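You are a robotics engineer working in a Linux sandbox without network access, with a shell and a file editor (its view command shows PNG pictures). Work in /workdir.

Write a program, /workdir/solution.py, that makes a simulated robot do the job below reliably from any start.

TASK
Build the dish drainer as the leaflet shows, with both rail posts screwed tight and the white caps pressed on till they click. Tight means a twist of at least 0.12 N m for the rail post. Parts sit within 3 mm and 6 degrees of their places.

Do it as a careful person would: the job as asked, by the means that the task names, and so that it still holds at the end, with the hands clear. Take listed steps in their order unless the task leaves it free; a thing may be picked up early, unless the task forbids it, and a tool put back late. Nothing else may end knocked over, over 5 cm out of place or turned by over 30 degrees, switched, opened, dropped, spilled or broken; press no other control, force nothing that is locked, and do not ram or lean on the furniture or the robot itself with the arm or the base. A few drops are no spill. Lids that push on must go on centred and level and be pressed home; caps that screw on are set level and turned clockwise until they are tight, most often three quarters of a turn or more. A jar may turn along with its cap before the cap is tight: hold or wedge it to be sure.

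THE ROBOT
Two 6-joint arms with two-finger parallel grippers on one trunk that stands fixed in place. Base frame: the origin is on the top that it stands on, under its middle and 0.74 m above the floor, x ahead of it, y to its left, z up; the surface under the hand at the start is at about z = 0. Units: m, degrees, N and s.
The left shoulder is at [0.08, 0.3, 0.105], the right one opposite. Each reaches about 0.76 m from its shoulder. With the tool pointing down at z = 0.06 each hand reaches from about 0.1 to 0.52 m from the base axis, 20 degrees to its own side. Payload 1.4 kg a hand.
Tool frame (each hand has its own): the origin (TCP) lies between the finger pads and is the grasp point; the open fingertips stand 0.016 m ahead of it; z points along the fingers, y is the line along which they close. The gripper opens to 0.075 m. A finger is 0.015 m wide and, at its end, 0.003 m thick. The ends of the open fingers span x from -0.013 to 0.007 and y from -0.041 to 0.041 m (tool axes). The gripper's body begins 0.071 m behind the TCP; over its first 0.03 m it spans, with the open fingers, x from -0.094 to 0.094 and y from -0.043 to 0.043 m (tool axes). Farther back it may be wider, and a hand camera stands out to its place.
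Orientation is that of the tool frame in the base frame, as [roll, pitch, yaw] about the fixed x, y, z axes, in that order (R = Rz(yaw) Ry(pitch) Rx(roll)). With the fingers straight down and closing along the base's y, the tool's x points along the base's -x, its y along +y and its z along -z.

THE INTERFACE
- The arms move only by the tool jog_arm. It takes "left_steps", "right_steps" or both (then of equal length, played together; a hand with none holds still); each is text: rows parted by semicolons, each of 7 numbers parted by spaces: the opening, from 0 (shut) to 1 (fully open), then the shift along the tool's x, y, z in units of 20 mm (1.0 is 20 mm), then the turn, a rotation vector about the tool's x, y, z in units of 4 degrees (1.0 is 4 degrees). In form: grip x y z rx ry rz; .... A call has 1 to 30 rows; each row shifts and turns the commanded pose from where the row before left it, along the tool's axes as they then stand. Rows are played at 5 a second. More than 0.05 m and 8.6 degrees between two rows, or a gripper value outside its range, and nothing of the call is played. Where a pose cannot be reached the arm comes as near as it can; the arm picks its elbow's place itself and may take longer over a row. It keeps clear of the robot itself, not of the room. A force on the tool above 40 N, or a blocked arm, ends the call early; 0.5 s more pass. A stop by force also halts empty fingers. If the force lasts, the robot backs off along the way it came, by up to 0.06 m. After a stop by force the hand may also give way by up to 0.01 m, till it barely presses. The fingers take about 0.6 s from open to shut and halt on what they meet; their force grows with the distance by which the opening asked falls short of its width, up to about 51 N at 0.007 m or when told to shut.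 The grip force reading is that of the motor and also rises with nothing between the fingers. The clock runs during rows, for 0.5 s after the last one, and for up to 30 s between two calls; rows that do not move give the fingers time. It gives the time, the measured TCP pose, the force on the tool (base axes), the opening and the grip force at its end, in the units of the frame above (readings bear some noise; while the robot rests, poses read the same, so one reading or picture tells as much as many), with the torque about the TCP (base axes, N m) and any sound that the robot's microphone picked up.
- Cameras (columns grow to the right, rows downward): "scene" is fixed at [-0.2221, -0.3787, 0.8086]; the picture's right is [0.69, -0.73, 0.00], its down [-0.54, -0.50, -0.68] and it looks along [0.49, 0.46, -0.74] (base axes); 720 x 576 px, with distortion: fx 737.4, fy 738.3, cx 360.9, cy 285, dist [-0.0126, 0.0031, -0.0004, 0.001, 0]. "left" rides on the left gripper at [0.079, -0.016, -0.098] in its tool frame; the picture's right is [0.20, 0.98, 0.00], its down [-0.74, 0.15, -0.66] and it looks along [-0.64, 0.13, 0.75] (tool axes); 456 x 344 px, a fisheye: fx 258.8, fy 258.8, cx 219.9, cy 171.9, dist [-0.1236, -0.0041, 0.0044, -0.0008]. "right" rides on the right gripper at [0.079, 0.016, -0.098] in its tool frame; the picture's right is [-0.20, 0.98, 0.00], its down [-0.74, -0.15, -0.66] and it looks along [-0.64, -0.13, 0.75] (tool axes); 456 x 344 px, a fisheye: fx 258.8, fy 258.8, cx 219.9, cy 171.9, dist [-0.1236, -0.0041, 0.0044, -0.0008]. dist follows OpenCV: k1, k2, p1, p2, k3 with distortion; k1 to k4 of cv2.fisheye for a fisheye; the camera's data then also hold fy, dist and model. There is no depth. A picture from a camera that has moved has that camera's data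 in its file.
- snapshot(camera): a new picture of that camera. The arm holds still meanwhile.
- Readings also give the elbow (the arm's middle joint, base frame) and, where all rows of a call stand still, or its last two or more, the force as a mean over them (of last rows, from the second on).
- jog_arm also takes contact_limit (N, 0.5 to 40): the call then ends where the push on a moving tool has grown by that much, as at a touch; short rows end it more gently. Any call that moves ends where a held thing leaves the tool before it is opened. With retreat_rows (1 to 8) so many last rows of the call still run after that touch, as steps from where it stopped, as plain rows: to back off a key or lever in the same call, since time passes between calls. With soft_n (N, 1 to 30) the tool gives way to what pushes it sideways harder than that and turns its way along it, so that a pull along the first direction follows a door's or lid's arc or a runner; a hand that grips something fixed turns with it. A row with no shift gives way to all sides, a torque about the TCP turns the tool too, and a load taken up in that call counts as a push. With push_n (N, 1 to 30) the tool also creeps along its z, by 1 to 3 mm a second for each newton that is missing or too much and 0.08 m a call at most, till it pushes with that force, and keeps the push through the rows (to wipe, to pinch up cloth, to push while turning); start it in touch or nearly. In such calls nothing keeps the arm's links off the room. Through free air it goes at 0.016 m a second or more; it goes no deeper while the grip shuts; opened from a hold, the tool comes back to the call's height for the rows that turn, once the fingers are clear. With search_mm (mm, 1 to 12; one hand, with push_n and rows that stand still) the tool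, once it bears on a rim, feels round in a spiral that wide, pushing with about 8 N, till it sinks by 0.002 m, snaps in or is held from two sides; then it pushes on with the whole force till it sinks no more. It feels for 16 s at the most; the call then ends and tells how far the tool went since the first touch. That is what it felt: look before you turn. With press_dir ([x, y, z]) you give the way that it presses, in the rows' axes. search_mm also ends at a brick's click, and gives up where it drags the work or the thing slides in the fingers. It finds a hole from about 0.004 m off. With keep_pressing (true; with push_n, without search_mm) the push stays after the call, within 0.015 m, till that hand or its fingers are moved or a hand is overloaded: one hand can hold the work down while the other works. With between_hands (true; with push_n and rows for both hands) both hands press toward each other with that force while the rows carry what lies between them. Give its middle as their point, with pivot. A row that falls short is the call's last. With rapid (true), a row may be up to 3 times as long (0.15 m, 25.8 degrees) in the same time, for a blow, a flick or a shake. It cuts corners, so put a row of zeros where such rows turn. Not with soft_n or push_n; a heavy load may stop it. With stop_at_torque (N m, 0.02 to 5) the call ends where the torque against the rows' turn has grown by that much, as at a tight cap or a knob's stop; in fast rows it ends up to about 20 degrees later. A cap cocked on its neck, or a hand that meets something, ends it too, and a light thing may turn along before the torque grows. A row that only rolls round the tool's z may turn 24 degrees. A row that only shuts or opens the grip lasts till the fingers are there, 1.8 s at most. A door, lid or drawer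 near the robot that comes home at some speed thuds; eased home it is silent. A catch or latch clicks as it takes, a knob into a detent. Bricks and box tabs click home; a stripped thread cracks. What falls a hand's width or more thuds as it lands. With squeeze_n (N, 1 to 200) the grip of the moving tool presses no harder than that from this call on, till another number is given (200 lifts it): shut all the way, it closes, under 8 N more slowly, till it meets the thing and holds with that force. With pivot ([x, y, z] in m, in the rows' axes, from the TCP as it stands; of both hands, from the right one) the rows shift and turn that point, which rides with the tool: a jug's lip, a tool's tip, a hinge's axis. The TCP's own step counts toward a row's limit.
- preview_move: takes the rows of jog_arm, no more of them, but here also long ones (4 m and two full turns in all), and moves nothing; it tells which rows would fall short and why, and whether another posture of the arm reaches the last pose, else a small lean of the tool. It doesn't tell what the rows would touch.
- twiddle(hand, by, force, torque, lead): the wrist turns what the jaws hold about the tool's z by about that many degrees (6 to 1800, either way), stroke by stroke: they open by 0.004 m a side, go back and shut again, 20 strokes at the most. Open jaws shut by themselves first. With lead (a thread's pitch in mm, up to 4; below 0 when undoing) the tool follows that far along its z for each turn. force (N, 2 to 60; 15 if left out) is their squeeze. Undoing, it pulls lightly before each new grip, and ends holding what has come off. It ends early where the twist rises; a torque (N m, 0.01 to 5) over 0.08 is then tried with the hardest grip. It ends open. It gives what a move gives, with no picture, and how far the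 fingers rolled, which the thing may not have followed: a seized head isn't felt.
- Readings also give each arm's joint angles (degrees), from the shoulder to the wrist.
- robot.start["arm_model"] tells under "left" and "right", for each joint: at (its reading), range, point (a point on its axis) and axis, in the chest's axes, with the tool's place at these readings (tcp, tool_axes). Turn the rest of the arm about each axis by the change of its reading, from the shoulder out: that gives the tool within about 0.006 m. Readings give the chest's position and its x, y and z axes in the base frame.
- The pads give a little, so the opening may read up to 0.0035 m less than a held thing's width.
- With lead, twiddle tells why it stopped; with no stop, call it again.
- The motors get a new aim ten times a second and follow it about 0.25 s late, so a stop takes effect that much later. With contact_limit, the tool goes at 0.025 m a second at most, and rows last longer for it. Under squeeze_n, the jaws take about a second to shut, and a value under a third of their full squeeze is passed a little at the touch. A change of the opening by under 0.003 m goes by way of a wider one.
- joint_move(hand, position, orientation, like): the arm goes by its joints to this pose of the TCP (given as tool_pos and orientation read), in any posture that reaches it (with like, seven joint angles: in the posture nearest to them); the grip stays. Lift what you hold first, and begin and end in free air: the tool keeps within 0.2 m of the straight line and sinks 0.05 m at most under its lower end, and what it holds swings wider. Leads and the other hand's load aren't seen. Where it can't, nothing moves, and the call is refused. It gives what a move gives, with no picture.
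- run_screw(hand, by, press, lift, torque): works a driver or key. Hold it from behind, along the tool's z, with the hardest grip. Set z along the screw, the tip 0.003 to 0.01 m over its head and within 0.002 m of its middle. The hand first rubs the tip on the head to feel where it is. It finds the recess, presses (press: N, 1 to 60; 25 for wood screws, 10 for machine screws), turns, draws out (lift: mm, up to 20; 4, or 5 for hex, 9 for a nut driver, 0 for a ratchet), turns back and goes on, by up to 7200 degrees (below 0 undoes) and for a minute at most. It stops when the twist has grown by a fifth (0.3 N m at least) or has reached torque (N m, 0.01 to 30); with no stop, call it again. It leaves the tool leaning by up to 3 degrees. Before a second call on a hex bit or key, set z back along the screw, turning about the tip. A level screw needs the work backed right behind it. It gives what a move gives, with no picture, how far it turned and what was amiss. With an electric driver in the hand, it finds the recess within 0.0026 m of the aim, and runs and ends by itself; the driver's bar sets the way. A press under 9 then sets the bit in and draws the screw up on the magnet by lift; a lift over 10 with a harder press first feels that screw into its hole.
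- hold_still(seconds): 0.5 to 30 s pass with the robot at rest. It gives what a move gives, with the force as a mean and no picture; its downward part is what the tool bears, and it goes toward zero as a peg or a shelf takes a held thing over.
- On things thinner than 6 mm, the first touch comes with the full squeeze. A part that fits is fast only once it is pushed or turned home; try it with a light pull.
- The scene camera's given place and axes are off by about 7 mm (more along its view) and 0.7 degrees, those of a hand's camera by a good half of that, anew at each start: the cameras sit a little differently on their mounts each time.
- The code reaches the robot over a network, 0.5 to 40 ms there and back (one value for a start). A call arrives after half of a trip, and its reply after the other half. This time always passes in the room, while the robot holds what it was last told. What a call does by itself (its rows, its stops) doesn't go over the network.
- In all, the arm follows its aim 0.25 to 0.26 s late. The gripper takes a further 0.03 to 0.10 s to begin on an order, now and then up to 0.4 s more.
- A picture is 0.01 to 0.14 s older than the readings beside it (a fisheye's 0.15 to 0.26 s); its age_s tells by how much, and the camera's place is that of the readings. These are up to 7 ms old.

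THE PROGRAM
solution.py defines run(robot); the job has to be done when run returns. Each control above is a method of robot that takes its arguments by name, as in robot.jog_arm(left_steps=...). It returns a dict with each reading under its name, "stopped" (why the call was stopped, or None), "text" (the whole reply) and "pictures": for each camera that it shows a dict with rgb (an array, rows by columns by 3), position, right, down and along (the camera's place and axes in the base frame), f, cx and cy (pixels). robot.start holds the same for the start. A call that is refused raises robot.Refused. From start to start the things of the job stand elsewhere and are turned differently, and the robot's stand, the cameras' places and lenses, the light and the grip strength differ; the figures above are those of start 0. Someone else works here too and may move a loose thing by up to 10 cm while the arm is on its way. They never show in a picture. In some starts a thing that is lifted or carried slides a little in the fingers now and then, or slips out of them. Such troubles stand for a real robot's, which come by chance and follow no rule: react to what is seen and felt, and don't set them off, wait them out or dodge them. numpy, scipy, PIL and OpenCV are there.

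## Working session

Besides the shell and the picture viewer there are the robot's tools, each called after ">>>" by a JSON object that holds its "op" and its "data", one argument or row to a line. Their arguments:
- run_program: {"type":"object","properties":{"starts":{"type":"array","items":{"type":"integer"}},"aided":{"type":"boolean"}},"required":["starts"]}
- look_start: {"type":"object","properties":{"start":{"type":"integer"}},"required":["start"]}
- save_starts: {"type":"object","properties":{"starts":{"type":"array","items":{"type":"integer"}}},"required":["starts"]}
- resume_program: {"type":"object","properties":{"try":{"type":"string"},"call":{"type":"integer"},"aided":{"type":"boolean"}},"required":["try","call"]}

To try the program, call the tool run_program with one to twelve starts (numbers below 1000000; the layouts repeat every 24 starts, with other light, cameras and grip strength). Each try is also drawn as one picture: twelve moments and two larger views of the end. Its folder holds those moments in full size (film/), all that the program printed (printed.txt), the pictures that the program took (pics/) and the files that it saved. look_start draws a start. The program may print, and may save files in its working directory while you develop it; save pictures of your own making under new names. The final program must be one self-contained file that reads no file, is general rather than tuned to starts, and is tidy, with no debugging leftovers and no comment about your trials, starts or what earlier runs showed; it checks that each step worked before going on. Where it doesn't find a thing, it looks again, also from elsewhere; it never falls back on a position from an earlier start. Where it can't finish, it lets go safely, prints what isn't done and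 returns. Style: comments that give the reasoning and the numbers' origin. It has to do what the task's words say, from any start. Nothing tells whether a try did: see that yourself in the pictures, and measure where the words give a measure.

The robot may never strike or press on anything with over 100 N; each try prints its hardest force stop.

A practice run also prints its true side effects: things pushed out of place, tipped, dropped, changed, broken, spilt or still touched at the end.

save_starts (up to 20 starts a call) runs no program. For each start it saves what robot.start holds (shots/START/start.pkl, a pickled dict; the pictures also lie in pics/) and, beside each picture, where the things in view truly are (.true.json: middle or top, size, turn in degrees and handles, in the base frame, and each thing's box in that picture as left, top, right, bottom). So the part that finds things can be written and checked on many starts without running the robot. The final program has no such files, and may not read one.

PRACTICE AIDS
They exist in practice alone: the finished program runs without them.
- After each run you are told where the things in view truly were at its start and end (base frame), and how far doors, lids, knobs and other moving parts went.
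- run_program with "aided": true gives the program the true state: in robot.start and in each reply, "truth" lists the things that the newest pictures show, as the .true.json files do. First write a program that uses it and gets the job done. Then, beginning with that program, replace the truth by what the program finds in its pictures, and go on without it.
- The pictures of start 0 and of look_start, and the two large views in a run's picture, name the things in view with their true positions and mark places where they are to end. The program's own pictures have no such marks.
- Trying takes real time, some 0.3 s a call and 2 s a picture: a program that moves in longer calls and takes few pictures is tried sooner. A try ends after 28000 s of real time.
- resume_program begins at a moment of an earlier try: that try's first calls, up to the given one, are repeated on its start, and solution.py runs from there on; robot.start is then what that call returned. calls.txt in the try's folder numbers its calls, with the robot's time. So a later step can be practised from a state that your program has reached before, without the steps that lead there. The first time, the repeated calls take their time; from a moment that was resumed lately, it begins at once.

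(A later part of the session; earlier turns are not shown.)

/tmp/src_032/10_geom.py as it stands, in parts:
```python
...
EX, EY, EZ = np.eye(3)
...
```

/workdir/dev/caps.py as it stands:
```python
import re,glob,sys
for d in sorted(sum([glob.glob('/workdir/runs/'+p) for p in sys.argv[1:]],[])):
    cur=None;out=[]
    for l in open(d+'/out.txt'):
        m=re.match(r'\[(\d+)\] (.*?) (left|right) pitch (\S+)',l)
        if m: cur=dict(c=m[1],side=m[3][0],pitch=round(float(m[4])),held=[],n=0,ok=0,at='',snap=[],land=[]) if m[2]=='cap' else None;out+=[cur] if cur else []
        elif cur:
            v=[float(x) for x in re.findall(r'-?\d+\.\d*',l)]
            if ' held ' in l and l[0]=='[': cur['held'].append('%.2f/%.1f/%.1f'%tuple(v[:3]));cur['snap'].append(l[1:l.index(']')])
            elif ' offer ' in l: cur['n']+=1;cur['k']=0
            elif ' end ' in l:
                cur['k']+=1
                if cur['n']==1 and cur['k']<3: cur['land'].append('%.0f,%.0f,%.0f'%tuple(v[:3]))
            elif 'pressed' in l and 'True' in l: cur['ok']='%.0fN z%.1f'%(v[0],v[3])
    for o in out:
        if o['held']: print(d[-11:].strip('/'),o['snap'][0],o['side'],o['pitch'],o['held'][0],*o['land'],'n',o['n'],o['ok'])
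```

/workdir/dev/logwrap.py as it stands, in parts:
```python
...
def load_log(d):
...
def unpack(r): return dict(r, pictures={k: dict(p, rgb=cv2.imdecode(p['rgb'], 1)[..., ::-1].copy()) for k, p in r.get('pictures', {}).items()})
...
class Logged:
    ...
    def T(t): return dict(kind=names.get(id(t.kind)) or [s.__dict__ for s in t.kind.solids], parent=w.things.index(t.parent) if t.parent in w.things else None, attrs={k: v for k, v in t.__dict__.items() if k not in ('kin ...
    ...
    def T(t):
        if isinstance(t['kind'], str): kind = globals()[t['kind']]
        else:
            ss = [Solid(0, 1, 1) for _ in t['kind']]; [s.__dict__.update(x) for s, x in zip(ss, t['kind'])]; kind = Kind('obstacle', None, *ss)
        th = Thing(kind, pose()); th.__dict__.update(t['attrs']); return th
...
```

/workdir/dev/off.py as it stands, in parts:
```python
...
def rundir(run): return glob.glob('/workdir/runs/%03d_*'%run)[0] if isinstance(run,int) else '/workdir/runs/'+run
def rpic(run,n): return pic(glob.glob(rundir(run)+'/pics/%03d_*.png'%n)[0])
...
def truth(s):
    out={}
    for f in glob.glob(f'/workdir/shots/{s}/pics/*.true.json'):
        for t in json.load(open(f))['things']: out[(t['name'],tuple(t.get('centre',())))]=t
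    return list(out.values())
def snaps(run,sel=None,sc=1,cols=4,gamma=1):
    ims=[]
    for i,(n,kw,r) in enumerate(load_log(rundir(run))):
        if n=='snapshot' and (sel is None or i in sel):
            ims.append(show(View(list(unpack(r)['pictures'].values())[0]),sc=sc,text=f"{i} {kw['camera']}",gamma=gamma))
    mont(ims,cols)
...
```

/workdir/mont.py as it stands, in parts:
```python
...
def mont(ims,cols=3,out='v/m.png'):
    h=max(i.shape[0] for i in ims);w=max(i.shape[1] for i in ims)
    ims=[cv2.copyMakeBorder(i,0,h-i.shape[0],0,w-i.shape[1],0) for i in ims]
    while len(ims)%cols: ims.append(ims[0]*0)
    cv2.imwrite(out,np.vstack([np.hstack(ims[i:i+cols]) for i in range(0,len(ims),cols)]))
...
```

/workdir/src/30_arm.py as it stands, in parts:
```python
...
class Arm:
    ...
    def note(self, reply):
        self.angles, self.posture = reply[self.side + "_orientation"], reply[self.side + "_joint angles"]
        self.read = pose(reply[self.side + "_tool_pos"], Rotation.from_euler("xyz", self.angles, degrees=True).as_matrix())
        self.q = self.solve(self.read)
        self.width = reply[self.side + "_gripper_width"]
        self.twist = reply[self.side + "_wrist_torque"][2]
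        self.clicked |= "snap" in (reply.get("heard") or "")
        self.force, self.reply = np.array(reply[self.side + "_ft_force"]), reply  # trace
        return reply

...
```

```bash
cd /workdir && cat src/50_parts.py; python3 - <<'E'
exec(open('dev/off.py').read())
for t in truth(20):
    if 'glass' in t['name'] or 'post' in t['name']: print(t)
for t in truth(0):
    if 'glass' in t['name']: print(t)
snaps('032_start68',[698,707,738,746,764,842],sc=1.5,cols=3,gamma=0.8)
E
```

```text
# ---------------------------------------------------------------- things

class Solid:
    """A box, or with no width a cylinder, round a thing's z axis; sizes in mm."""

    def __init__(self, low, high, length, width=None):
        self.round = width is None
        self.half = np.array([length, width or length, high - low]) * MM / 2
        self.middle = (low + high) * MM / 2 * EZ

    def distance(self, points):
        p = points - self.middle
        d = np.stack([norm(p[..., :2]), np.abs(p[..., 2])], -1) - self.half[1:] if self.round else np.abs(p) - self.half
        return norm(np.maximum(d, 0)) + np.minimum(d.max(-1), 0)

    def entry(self, eye, rays, swell):
        """How far each ray runs till it meets the solid, made larger all round by swell."""
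        eye, half, rays = eye - self.middle, self.half + swell, rays + 1e-9
        a, b = (-half - eye) / rays, (half - eye) / rays
        near, far = np.minimum(a, b).max(-1), np.maximum(a, b).min(-1)
        if self.round:
            square, mixed = (rays[..., :2] ** 2).sum(-1), rays[..., :2] @ eye[:2]
            root = np.sqrt(np.maximum(mixed ** 2 - square * (eye[:2] @ eye[:2] - half[0] ** 2), 0))
            near, far = np.maximum(near, (-mixed - root) / square), np.minimum(far, (root - mixed) / square)
        return np.where((near < far) & (near > 0), near, np.inf)

    def rim(self, spacing):
        if self.round:
            return circle(self.half[0], max(int(2 * np.pi * self.half[0] / spacing), 5))
        corners = np.array([(1, 1, 0), (-1, 1, 0), (-1, -1, 0), (1, -1, 0), (1, 1, 0)]) * self.half
        return np.concatenate([np.linspace(a, b, int(norm(b - a) / spacing) + 1, endpoint=False)
                               for a, b in zip(corners, corners[1:])])

    def skin(self, spacing):
        levels = np.linspace(-1, 1, int(2 * self.half[2] / spacing) + 2) * self.half[2]
        return np.concatenate([self.rim(spacing) + self.middle + z * EZ for z in levels])

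    def outline(self, eye):
        """The silhouette as the eye sees it: points, tangents, and directions that lead off the solid."""
        eye, parts = eye - self.middle, []
        spacing = np.clip(self.half.max() / 8, 4 * MM, 12 * MM)
        if self.round:
            radius, tall = self.half[1], self.half[2] * EZ
            toward, half = np.arctan2(eye[1], eye[0]), np.arccos(min(radius / norm(eye[:2]), 1))
            for spoke in spin(2, toward + np.array([half, -half]))[:, :3, 0]:
                parts.append(line_outline(radius * spoke - tall, radius * spoke + tall, spoke, spacing))
            for way in (-1, 1):
                face_shows = way * eye[2] > tall[2]
                arc = np.linspace(half, 2 * np.pi - half, 11) if face_shows else np.linspace(-half, half, 11)
                spokes = spin(2, toward + arc[1:-1])[:, :3, 0]
                parts.append((radius * spokes + way * tall, np.cross(EZ, spokes), spokes + way * EZ))
        else:
            faces = np.r_[np.eye(3), -np.eye(3)]
            beyond = faces @ eye - np.abs(faces) @ self.half
            facing = beyond >= min(beyond.max(), 0)
            for a in faces[facing]:
                for b in faces[~facing & (faces @ a == 0)]:
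                    along = np.cross(a, b)
                    parts.append(line_outline((a + b - along) * self.half, (a + b + along) * self.half, a + b, spacing))
        return placed(pose(self.middle), join(*parts))


class Kind:
    """A shape, with its origin in the middle of the face that it rests on, and its colour.

    Things whose sides look as grey as the table have a ring (height, radius) on top that stands out.
    """

    def __init__(self, name, colour, *solids, ring=None, weight=0.0):
        self.name, self.colour, self.solids, self.ring, self.weight = name, colour, solids, ring, weight
        self.round, self.half, self.middle = solids[0].round, solids[0].half, solids[0].middle
        self.width = 2 * self.half[1]
        self.low = min(s.middle[2] - s.half[2] for s in solids)
        self.high = max(s.middle[2] + s.half[2] for s in solids)

    def skin(self, spacing=13 * MM):
        return np.concatenate([s.skin(spacing) for s in self.solids])

    def rests(self):
        """The ways it can come to rest on something level, the steadiest first."""
        side = shift(z=self.half[1]) @ spin(0, np.pi / 2) @ pose(-self.middle)
        if self in RODS:
            return [side]
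        return [pose(), side] + [shift(z=self.high) @ spin(0, np.pi)] * (self is CAP)

    def outline(self, T, eye, whole=True):
        eye = apply(inverse(T), eye)
        points, tangents, outward = join(*[s.outline(eye) for s in self.solids])
        # An edge counts only where the thing's other solids are neither in front of it nor behind it.
        bare = np.all([np.isinf(s.entry(eye, unit(points - eye), -0.5 * MM)) for s in self.solids], 0)
        bare &= whole | (points[:, 2] > -MM)        # the post's stud does not have its colour
        outline = points[bare], tangents[bare], outward[bare]
        if self in (CAP, PLATE_PEG, GLASS_PEG) and whole and eye[2] > self.high:
            # The near rim of the top shows as clearly as the far one, and would be taken for it.
            crease = hole_outline(2 * self.middle, self.half[0], 20 if self is CAP else 16)
            outline = join(outline, [part[crease[2] @ eye < 0] for part in crease])
        if self is CAP and whole:
            # Between the fingers, only its near and far edges tell anything.
            outline = [part[np.abs(outline[0] @ unit(np.cross(eye, EZ))) < 7.5 * MM] for part in outline]
        elif self.ring and unit(eye - self.high * EZ)[2] > 0.15:
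            z, radius = np.array(self.ring) * MM
            points, tangents, inward = hole_outline(z * EZ, radius, 32)
            sides = (outline[0][:, 2] < z - MM) & whole
            outline = join([part[sides] for part in outline], (points, tangents, inward if self is CUP else -inward))
        if self is RAIL and whole and eye[2] > self.high:
            outline = join(outline, *[hole_outline(np.array([x, 0, self.high]), 5.75 * MM, 12) for x in (-0.1, 0.1)])
        return placed(T, outline)


# Sizes measured in calibrated close-up pictures. A post is a body, a spigot on top and a stud below.
BASE = Kind("base", "wood", Solid(0, 28, 320, 170))
POST = Kind("rail post", "wood", Solid(0, 115, 22), Solid(115, 135, 10), Solid(-13, 0, 8), weight=0.35)
RAIL = Kind("cloth rail", "dark wood", Solid(0, 16, 236, 24), weight=0.55)
CUP = Kind("cutlery cup", "steel", Solid(0, 100, 56), ring=(100, 25.5), weight=0.9)
PLATE_PEG = Kind("plate peg", "wood", Solid(0, 95, 12))
GLASS_PEG = Kind("glass peg", "dark wood", Solid(0, 135, 12))
CAP = Kind("cap", "white", Solid(0, 18, 21), Solid(21.5, 22, 12.5), ring=(17, 10.5))
RODS = POST, PLATE_PEG, GLASS_PEG
LONG_HOLDER = Kind("holder of the plate pegs", "green", Solid(0, 22, 220, 89))
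SHORT_HOLDER = Kind("holder of the posts", "green", Solid(0, 22, 140, 89))
LEAFLET = Kind("leaflet", "white", Solid(0, 297, 2, 420))
LEAFLET_LEAN = 28 * DEG
PEG_DEPTH, CUP_DEPTH, CAP_DEPTH = 18 * MM, 18 * MM, 12 * MM
THREAD, FIRST_TURN = 5 * MM, 45 * DEG       # a post's stud drops in freely up to its last 5 mm
# What comes in each holder, and where its origin is.
SLOTS = {LONG_HOLDER: [(PLATE_PEG, (x, y, 6)) for x in (-90, -45, 0, 45, 90) for y in (-27, 27)],
         SHORT_HOLDER: [(GLASS_PEG, (x, 25, 6)) for x in (-50, 0, 50)] + [(POST, (x, -25, 22)) for x in (-35, 35)]}


class Thing:
    """A thing in the room; it rides with its parent, which may be another thing or an arm."""

    def __init__(self, kind, place, parent=None):
        self.kind, self.fitted = kind, False
        self.put(place, parent)

    def put(self, place, parent=None):
        self.parent, self.local = parent, place if parent is None else inverse(parent.pose) @ place

    @property
    def pose(self):
        return self.local if self.parent is None else self.parent.pose @ self.local

    @property
    def middle(self):
        return apply(self.pose, self.kind.middle)

    @property
    def skin(self):
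        return apply(self.pose, self.kind.skin())


class Site(Thing):
    """A place for a part; depth is how far it goes into, or over, what it stands on."""

    def __init__(self, kind, place, parent=None, depth=0.0, final=False):
        super().__init__(kind, place, parent)
        self.depth, self.final = depth, final

    def has(self, part):
        """Whether the part's lower end is in this place, if not yet all the way."""
        gap = (part.pose - self.pose)[:3, 3]
        return norm(gap[:2]) < (18 if self.kind is CAP else 8) * MM and abs(gap[2]) < self.depth - 5 * MM and part.pose[2, 2] > 0.9


def sites(stand):
    """The places in a holder, or those on the base in the leaflet's order.

    Within a step of the leaflet, the order keeps what is already fitted out of the hand's way.
    """
    def ordered(holes, direction):
        return [HOLES[k] for k in sorted(holes, key=lambda k: apply(stand.pose, HOLES[k]) @ direction)]

    if stand.kind is not BASE:
        return [Site(kind, stand.pose @ pose(np.array(at) * MM), stand, stand.kind.high - at[2] * MM - kind.low)
                for kind, at in SLOTS[stand.kind]]
    steps = [(POST, ordered(POST_HOLES, -EY), 0, -POST.low),
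             (RAIL, [HOLES[POST_HOLES].mean(0)], 2 * POST.half[2], POST.high - 2 * POST.half[2]),
             (CUP, [RECESS], -CUP_DEPTH, CUP_DEPTH),
             (PLATE_PEG, ordered(BACK_ROW, EY) + ordered(FRONT_ROW, EY), -PEG_DEPTH, PEG_DEPTH),
             (GLASS_PEG, ordered(GLASS_HOLES, -EX), -PEG_DEPTH, PEG_DEPTH),
             (CAP, ordered(GLASS_HOLES, -EX), GLASS_PEG.high - PEG_DEPTH - CAP_DEPTH, CAP_DEPTH)]
    return [Site(kind, stand.pose @ pose(hole + z * EZ), stand, depth, True)
            for kind, holes, z, depth in steps for hole in holes]


def obstacle(place, *sizes):
    return Thing(Kind("obstacle", None, Solid(*sizes)), place)


def limbs(arm, q=PARKED):
    """An arm as three plain obstacles: upper arm, forearm and hand."""
    shoulder, elbow, _, _, tool = arm.frames(q)
    return [obstacle(shoulder, -45, 300, 95), obstacle(elbow @ shift(x=-0.02), -30, 290, 120),
            obstacle(tool, -215, 16, 220, 110)]
{'name': 'glass peg', 'centre': [-0.13, -0.231, 0.006], 'size': [0.012, 0.012, 0.135], 'yaw': 104.0, 'tilt': 90, 'foot_top_z': [-0.001, 0.013]}
{'name': 'glass peg', 'centre': [0.13, -0.148, 0.006], 'size': [0.012, 0.012, 0.135], 'yaw': -87.0, 'tilt': 90, 'foot_top_z': [-0.001, 0.013]}
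{'name': 'glass peg', 'centre': [0.236, -0.127, 0.006], 'size': [0.012, 0.012, 0.135], 'yaw': 60.0, 'tilt': 90, 'foot_top_z': [-0.002, 0.015]}
{'name': 'glass peg', 'centre': [0.34, -0.137, 0.074], 'size': [0.012, 0.012, 0.135], 'yaw': -110.0, 'tilt': 0, 'foot_top_z': [0.006, 0.141]}
{'name': 'glass peg', 'centre': [0.387, -0.154, 0.074], 'size': [0.012, 0.012, 0.135], 'yaw': -110.0, 'tilt': 0, 'foot_top_z': [0.006, 0.141]}
{'name': 'glass peg', 'centre': [0.434, -0.171, 0.074], 'size': [0.012, 0.012, 0.135], 'yaw': -110.0, 'tilt': 0, 'foot_top_z': [0.006, 0.141]}
```

View /workdir/v/m.png

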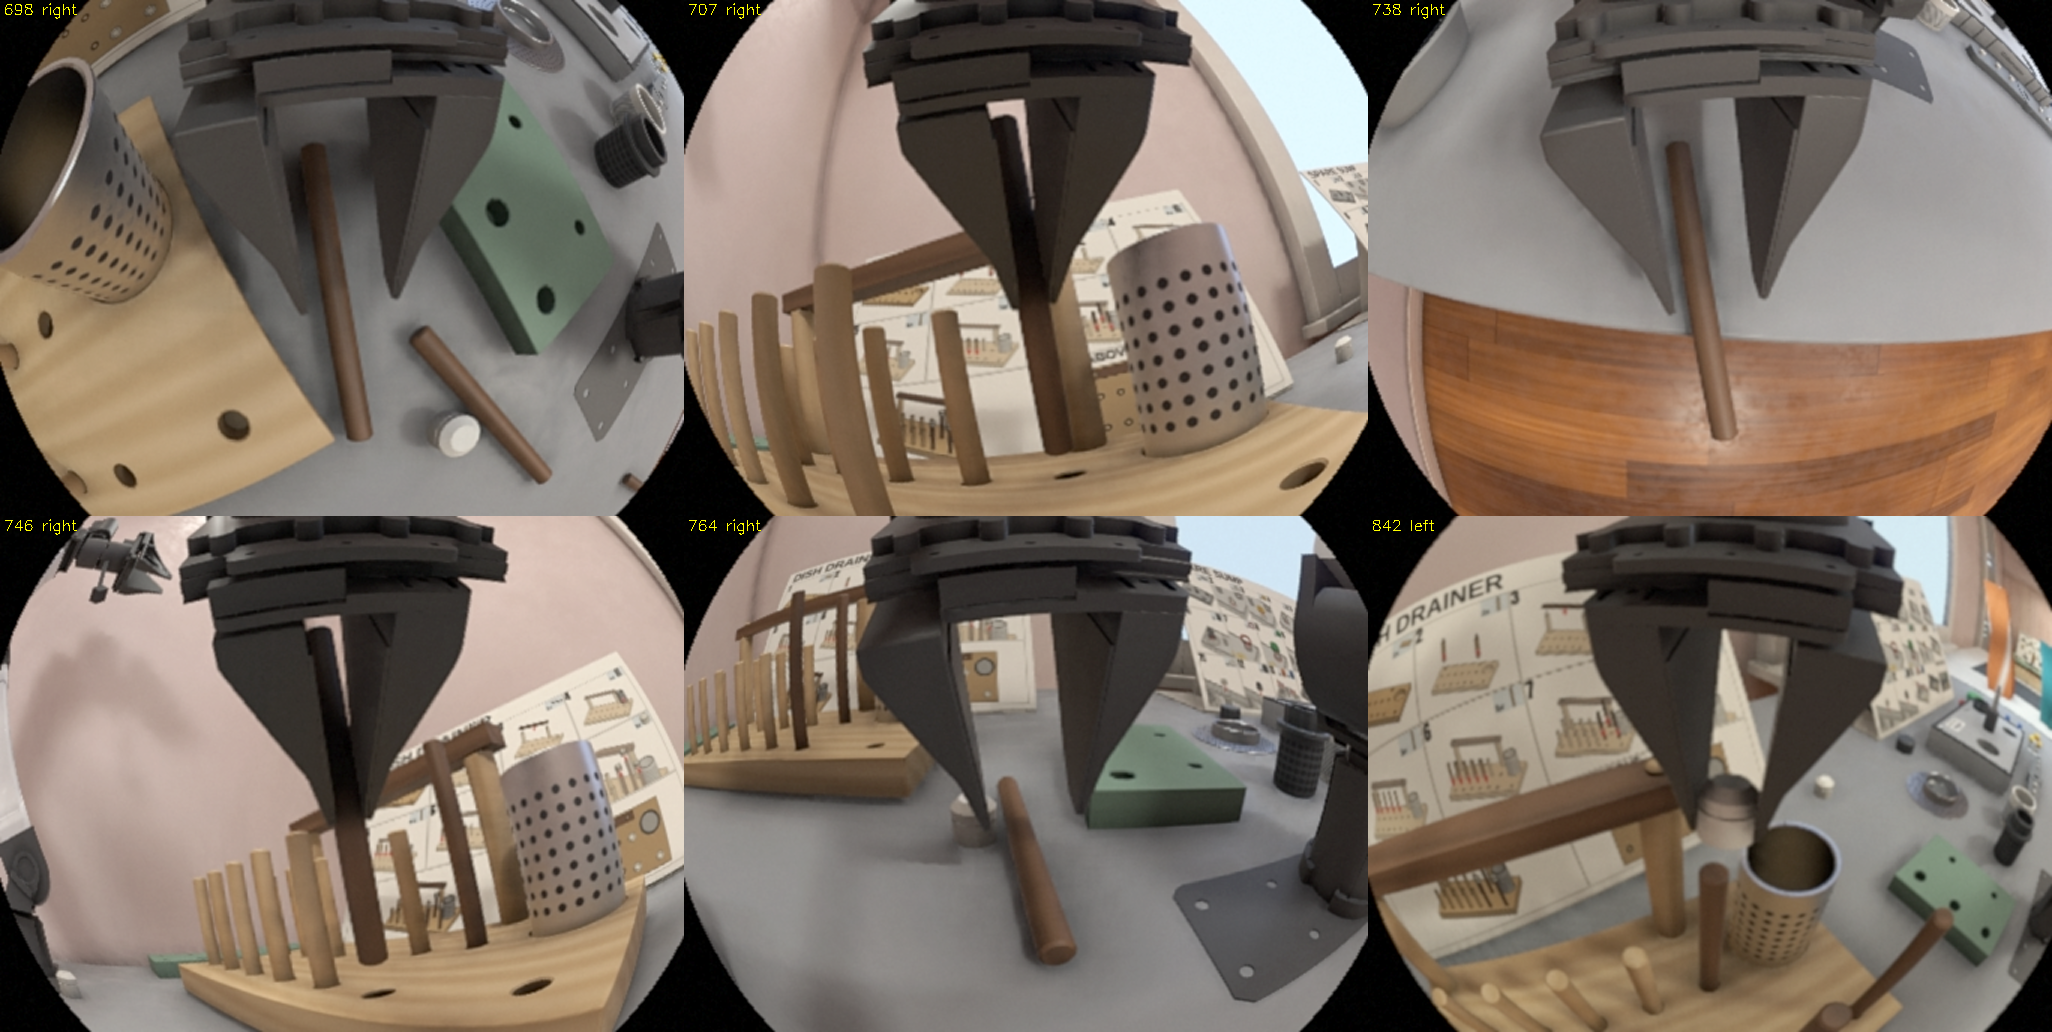

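```bash
cd /workdir && python3 dev/caps.py '030_start20' ; grep -n "glass peg right pitch\|glass peg left pitch\|cap right pitch\|cap left pitch" runs/030_start20/out.txt | cut -c1-160;  grep -n "cap right pitch\|cap left pitch" runs/032_start68/out.txt | cut -c1-160; python3 - <<'E'
exec(open('dev/off.py').read())
ims=[]
def crop(n,x,y,r=22):
    p=rpic('032_start68',n);im=p['rgb'][::-1,::-1,::-1]
    x,y=int(x/1.5),int(y/1.5)
    c=im[y-r:y+r,x-r:x+r];c=(255*(c/255.)**0.7).astype(np.uint8)
    c=cv2.resize(c,None,fx=7,fy=7,interpolation=cv2.INTER_CUBIC);cv2.putText(c,str(n),(3,14),0,0.5,(0,255,255),1);ims.append(c)
crop(698,314,152);crop(698,358,432);crop(698,422,335);crop(698,542,474)
crop(738,1678-1368,150);crop(738,1722-1368,432);crop(764,1056-684,948-516);crop(842,1713-1368,878-516)
crop(707,1057-684,445);crop(746,372,955-516);crop(746,432,750-516);crop(842,1633-1368,958-516)
mont(ims,4)
E
```

```text
030_start20 763 l 26 0.50/-0.2/0.3 -6,0,-1 17,-1,-5 n 1 6N z-0.7
030_start20 798 r 26 0.63/-0.5/-0.0 -6,-1,-1 16,-1,-5 n 1 6N z-0.4
477:[655] glass peg left pitch -46.00 cost 5.72 [ 238.97 -128.31    5.95] to [304.3  -2.3  77.5] t 1190.10
498:[687] glass peg right pitch 58.00 cost 4.87 [-130.61 -227.09    6.11] to [229.88   5.56  77.5 ] t 1238.10
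518:[716] glass peg right pitch 66.00 cost 8.92 [ 133.22 -147.96    5.88] to [222.07 -58.9   77.5 ] t 1322.40
543:[751] cap left pitch 26.00 cost 3.15 [ 151.09 -128.09    9.02] to [304.58  -3.59 142.  ] t 1388.80
566:[785] cap right pitch 26.00 cost 3.23 [ 418.55 -254.29    8.42] to [230.07   5.74 142.  ] t 1448.60
591:[822] cap left pitch -14.00 cost 20.58 [114.07 202.77   8.74] to [127.35  69.77   9.  ] t 1452.10
599:[832] cap left pitch -22.00 cost 30.78 [112.07 203.21   8.98] to [223.24 -59.42 142.  ] t 1535.40
607:[843] cap left pitch -22.00 cost 33.26 [112.51 203.5    9.92] to [223.24 -59.42 142.  ] t 1568.40
612:[853] cap left pitch -22.00 cost 33.20 [112.46 203.13  10.34] to [223.24 -59.42 142.  ] t 1612.90
616:[859] cap left pitch -22.00 cost 32.68 [111.6  203.17  10.8 ] to [223.24 -59.42 142.  ] t 1626.60
620:[866] cap left pitch -22.00 cost 35.67 [111.63 203.16  11.32] to [223.24 -59.42 142.  ] t 1638.60
628:[877] cap left pitch -22.00 cost 38.95 [111.48 203.19  11.71] to [223.24 -59.42 142.  ] t 1650.80
639:[891] cap left pitch -22.00 cost 40.97 [112.07 203.49  11.88] to [223.24 -59.42 142.  ] t 1683.50
546:[830] cap left pitch 26.00 cost 3.16 [ 150.84 -126.28    8.97] to [306.09  -6.43 142.  ] t 1413.90
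614:[915] cap right pitch 26.00 cost 3.14 [141.11  14.24   9.  ] to [307.64  -4.91 142.  ] t 1407.80
681:[1000] cap left pitch 26.00 cost 3.35 [150.5   36.99   9.  ] to [307.34  -6.17 142.  ] t 1562.20
753:[1090] cap right pitch 26.00 cost 3.38 [125.88 -95.92   9.  ] to [307.24  -4.73 142.  ] t 1713.30
815:[1170] cap left pitch 26.00 cost 3.43 [155.27 112.23   9.  ] to [307.26  -6.26 142.  ] t 1880.30
887:[1260] cap right pitch 26.00 cost 3.46 [ 172.82 -147.57    9.  ] to [306.04  -5.9  142.  ] t 2023.10
958:[1347] cap right pitch 34.00 cost 3.53 [ 312.69 -171.04    9.  ] to [306.44  -5.39 142.  ] t 2331.60
1023:[1431] cap left pitch 34.00 cost 3.54 [155.17  19.88   9.  ] to [305.97  -5.58 142.  ] t 2183.20
1101:[1528] cap left pitch 26.00 cost 3.14 [123.23 -75.82   9.  ] to [231.3    4.69 142.  ] t 2616.70
1122:[1562] cap right pitch 26.00 cost 3.14 [ 419.   -253.26    8.94] to [222.57 -60.26 142.  ] t 2693.00Traceback (most recent call last):
  File "<stdin>", line 9, in <module>
  File "<stdin>", line 4, in crop
  File "<string>", line 10, in rpic
IndexError: list index out of range
```

View /workdir/v/m.png

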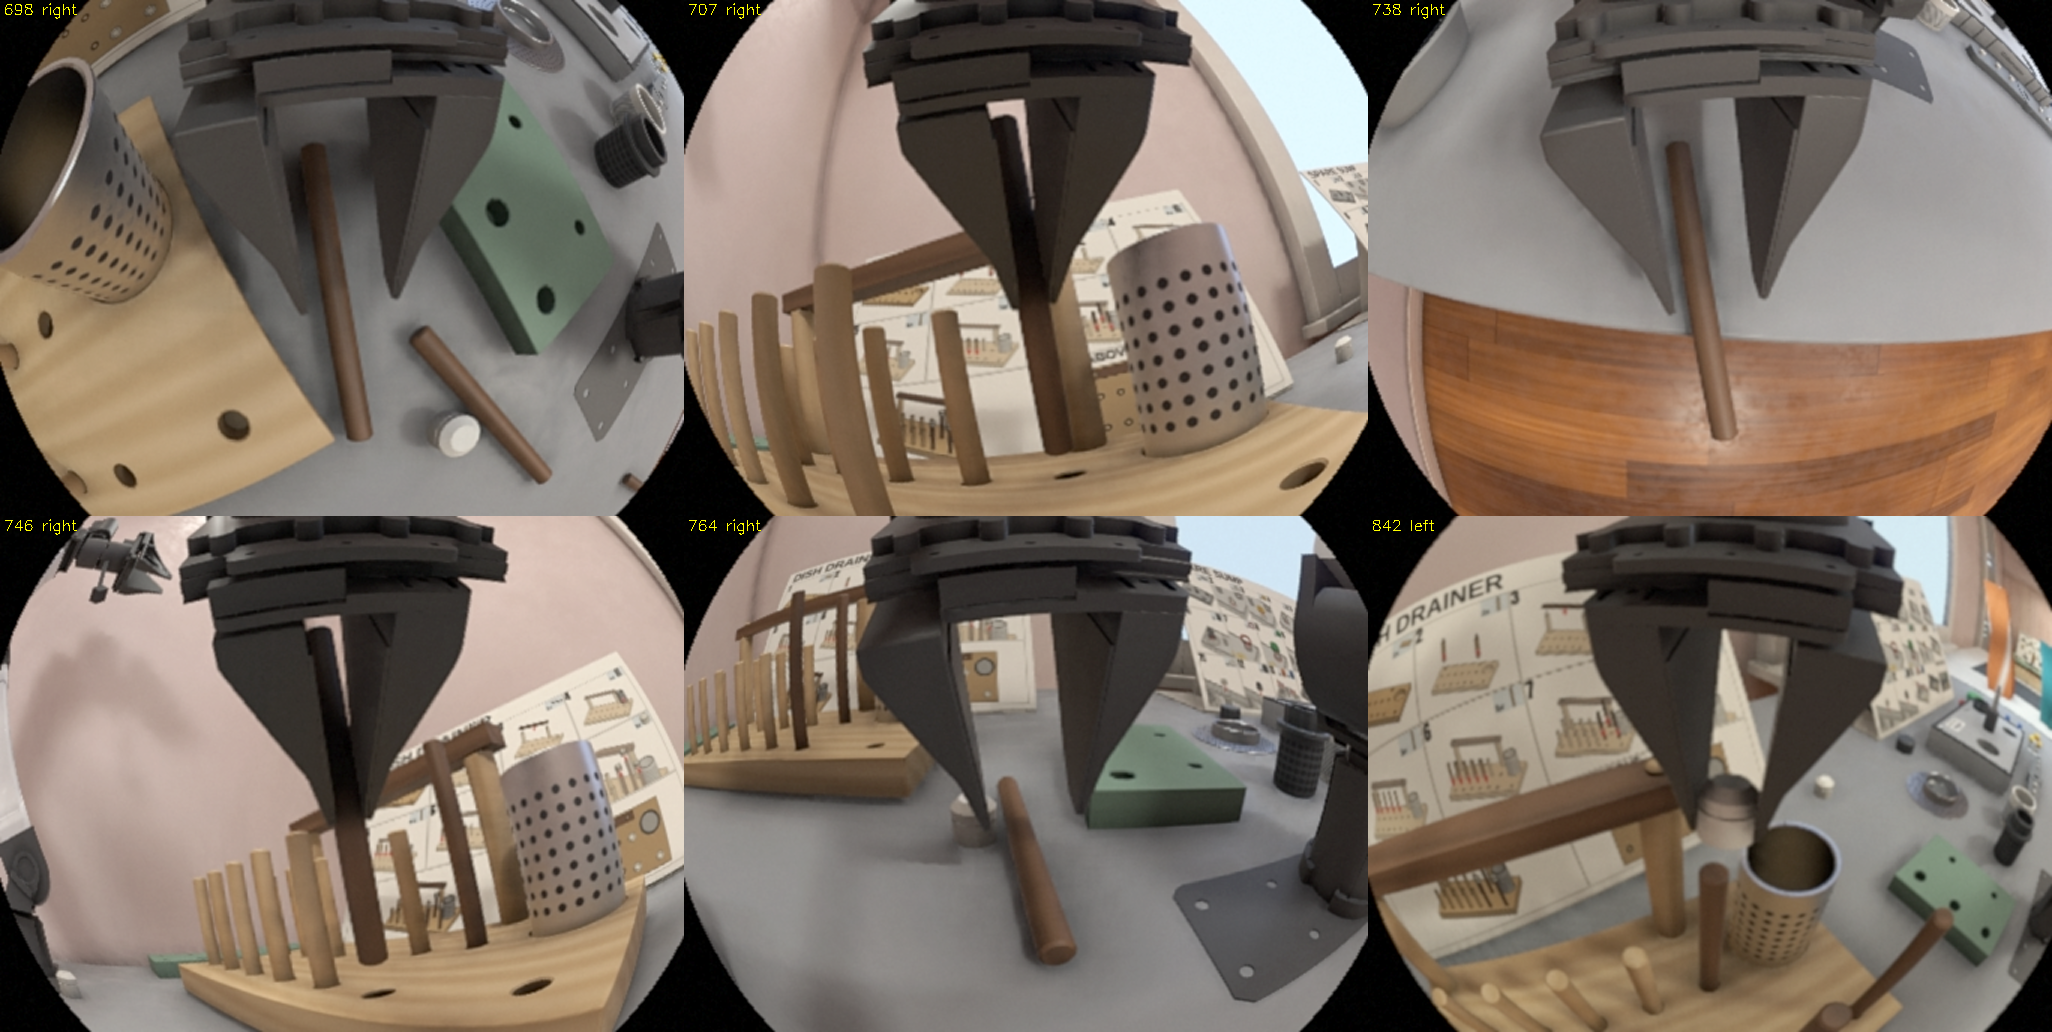

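```bash
cd /workdir && cat dev/bel.py | head -40; python3 - <<'E'
exec(open('dev/off.py').read())
ims=[]
L=load_log(rundir('032_start68'))
def crop(n,x,y,r=22):
    p=list(unpack(L[n][2])['pictures'].values())[0];im=p['rgb'][::-1,::-1,::-1]
    x,y=int(x/1.5),int(y/1.5)
    c=im[y-r:y+r,x-r:x+r];c=(255*(c/255.)**0.7).astype(np.uint8)
    c=cv2.resize(c,None,fx=7,fy=7,interpolation=cv2.INTER_CUBIC);cv2.putText(c,str(n),(3,14),0,0.5,(0,255,255),1);ims.append(c)
crop(698,314,152);crop(698,358,432);crop(698,422,335);crop(698,542,474)
crop(738,1678-1368,150);crop(738,1722-1368,432);crop(764,1056-684,948-516);crop(842,1713-1368,878-516)
crop(707,1057-684,445);crop(746,372,955-516);crop(746,432,750-516);crop(842,1633-1368,958-516)
mont(ims,4)
def R(r,s): return Rotation.from_euler('xyz',r[s+'_orientation'],degrees=True).as_matrix()
def top(L,s,a,b): return R(L[a][2],s)@R(L[b][2],s).T@EZ
print('68', top(L,'right',702,712), top(L,'right',741,751), top(L,'right',767,780))
E
grep -n "gripped\|pressed" runs/030_start20/out.txt | sed -n '/\[6[5-9][0-9]\]\|\[7[0-4][0-9]\]/p'
```

```text
# exec after off.py: job at the believed state after a call
_C={}
def beliefs(run):
    if run not in _C: _C.clear();log=load_log(rundir(run));_C[run]=log,pickle.load(open(f'/tmp/rep/{run}.pkl','rb')),Job(Logged(None,log[:1]))
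    return _C[run]
def at(run,i):
    log,B,job=beliefs(run);b=B[i];w=job.world
    for a,x,g in zip(w.arms,b['arms'],b['grey']): a.__dict__.update(x);a.held=None;a.anchored=True;job.eyes.grey[a]=g
    def K(k):
        if isinstance(k,str): return globals()[k]
        ss=[Solid(0,1,1) for _ in k];[s.__dict__.update(x) for s,x in zip(ss,k)];return Kind('obstacle',None,*ss)
    w.things=[Thing(K(t[0]),t[1]) for t in b['things']];w.table=w.things[0];w.unseen=[wall(b['unseen'][0])] if len(b['unseen'])==1 else World(job.robot).unseen
    for th,t in zip(w.things,b['things']):
        th.fitted=t[2];p=t[3]
        if isinstance(p,str): p=w.arms[p=='right'];p.held=th
        elif p is not None: p=w.things[p]
        th.put(t[1],p)
    job.survey.base=w.of(BASE)[0];job.eyes.calibration=c=Calibration(w.arms,job.survey.base.pose);job.planner.shunned=[]
    k=max(j for j in B if j<=i and B[j]['cal']);c.state,c.doubt=[x.copy() for x in B[k]['cal']];job.site=b['site']
    return job
def view_at(run,i,state=None):
    job=at(run,i if state is None else state);log=beliefs(run)[0];n,kw,r=log[i];arm=job.world.arms[kw['camera']=='right']
    arm.q,arm.width=[beliefs(run)[1][i]['arms'][arm.side=='right'][k] for k in('q','width')]
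    v=arm.view(unpack(r)['pictures'][arm.side],arm.width);v.limbs=limbs(job.world.other(arm))+limbs(arm,arm.q)[:2];v.call=i;return job,v
def overlay(run,i,sc=3,box=None,gamma=.8):
    job,v=view_at(run,i);w=job.world;base=job.survey.base
    sets=[np.concatenate([v.project(apply(base.pose,hole_outline(h,INSERT_RADIUS if k>12 else HOLE_RADIUS,16)[0])) for k,h in enumerate(HOLES)]+[v.project(apply(base.pose,top_outline(BOARD,.01)[0]))])]
    o=[v.project(t.kind.outline(t.pose,v.eye)[0]) for t in w.things if t.kind in GRIPS or t.kind in SLOTS]
    return show(v,sets+[np.concatenate(o)],sc,box,gamma,text=f'{run[4:]} {i}')
def true_of(run,i,name,near):
    ts=[t for t in beliefs(run)[0][i][2].get('truth',[]) if name in t['name']]
    return min(ts,key=lambda t:norm(np.array(t['centre'])-near)) if ts else None
68 [ 0.87 -0.5  -0.03] [ 0.96  0.27 -0.04] [-1.   -0.03  0.06]
483:[664]   gripped 10.40 57.90
493:[678]   pressed 6.00 [-1.    0.03 -0.52] [0.05 0.43] [ 1.1 -0.1  2.7] False
503:[696]   gripped 10.40 58.00
512:[707]   pressed 6.00 [-2.47 -2.87  0.46] [-0.24 -0.2 ] [1.  0.8 4.9] False
522:[722]   gripped 10.40 57.70
530:[731]   pressed 6.00 [-5.29 -4.68 -1.8 ] [-0.45 -1.15] [1.2 0.2 3. ] False
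```

View /workdir/v/m.png

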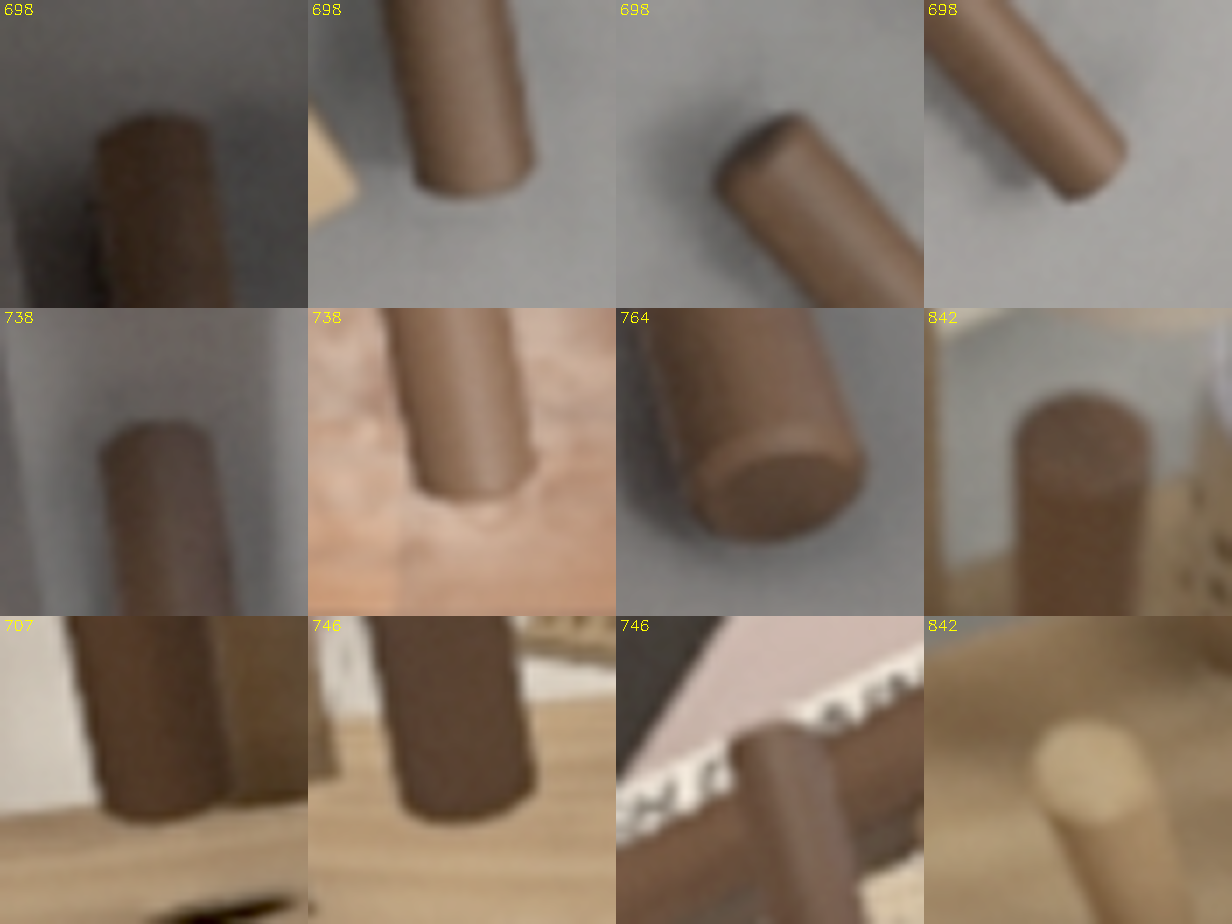

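```bash
cd /workdir && python3 - <<'E'
exec(open('dev/off.py').read())
def R(r,s): return Rotation.from_euler('xyz',r[s+'_orientation'],degrees=True).as_matrix()
def top(L,s,a,b): return R(L[a][2],s)@R(L[b][2],s).T@EZ
L=load_log(rundir('030_start20'))
print('20', top(L,'left',664,678), top(L,'right',696,707), top(L,'right',722,731))
L=load_log(rundir('032_start68'))
ims=[]
for n in (842,928,1011,1101,1359,1442,1539,1573):
    p=list(unpack(L[n][2])['pictures'].values())[0];im=p['rgb'][::-1,::-1,::-1]
    c=im[215:285,195:265];c=(255*(c/255.)**0.6).astype(np.uint8)
    c=cv2.resize(c,None,fx=6,fy=6,interpolation=cv2.INTER_CUBIC);cv2.putText(c,str(n),(3,14),0,0.5,(0,255,255),1);ims.append(c)
mont(ims,4)
E
```

```text
20 [-0.88  0.47  0.05] [ 0.96  0.28 -0.04] [ 1.    0.07 -0.04]
```

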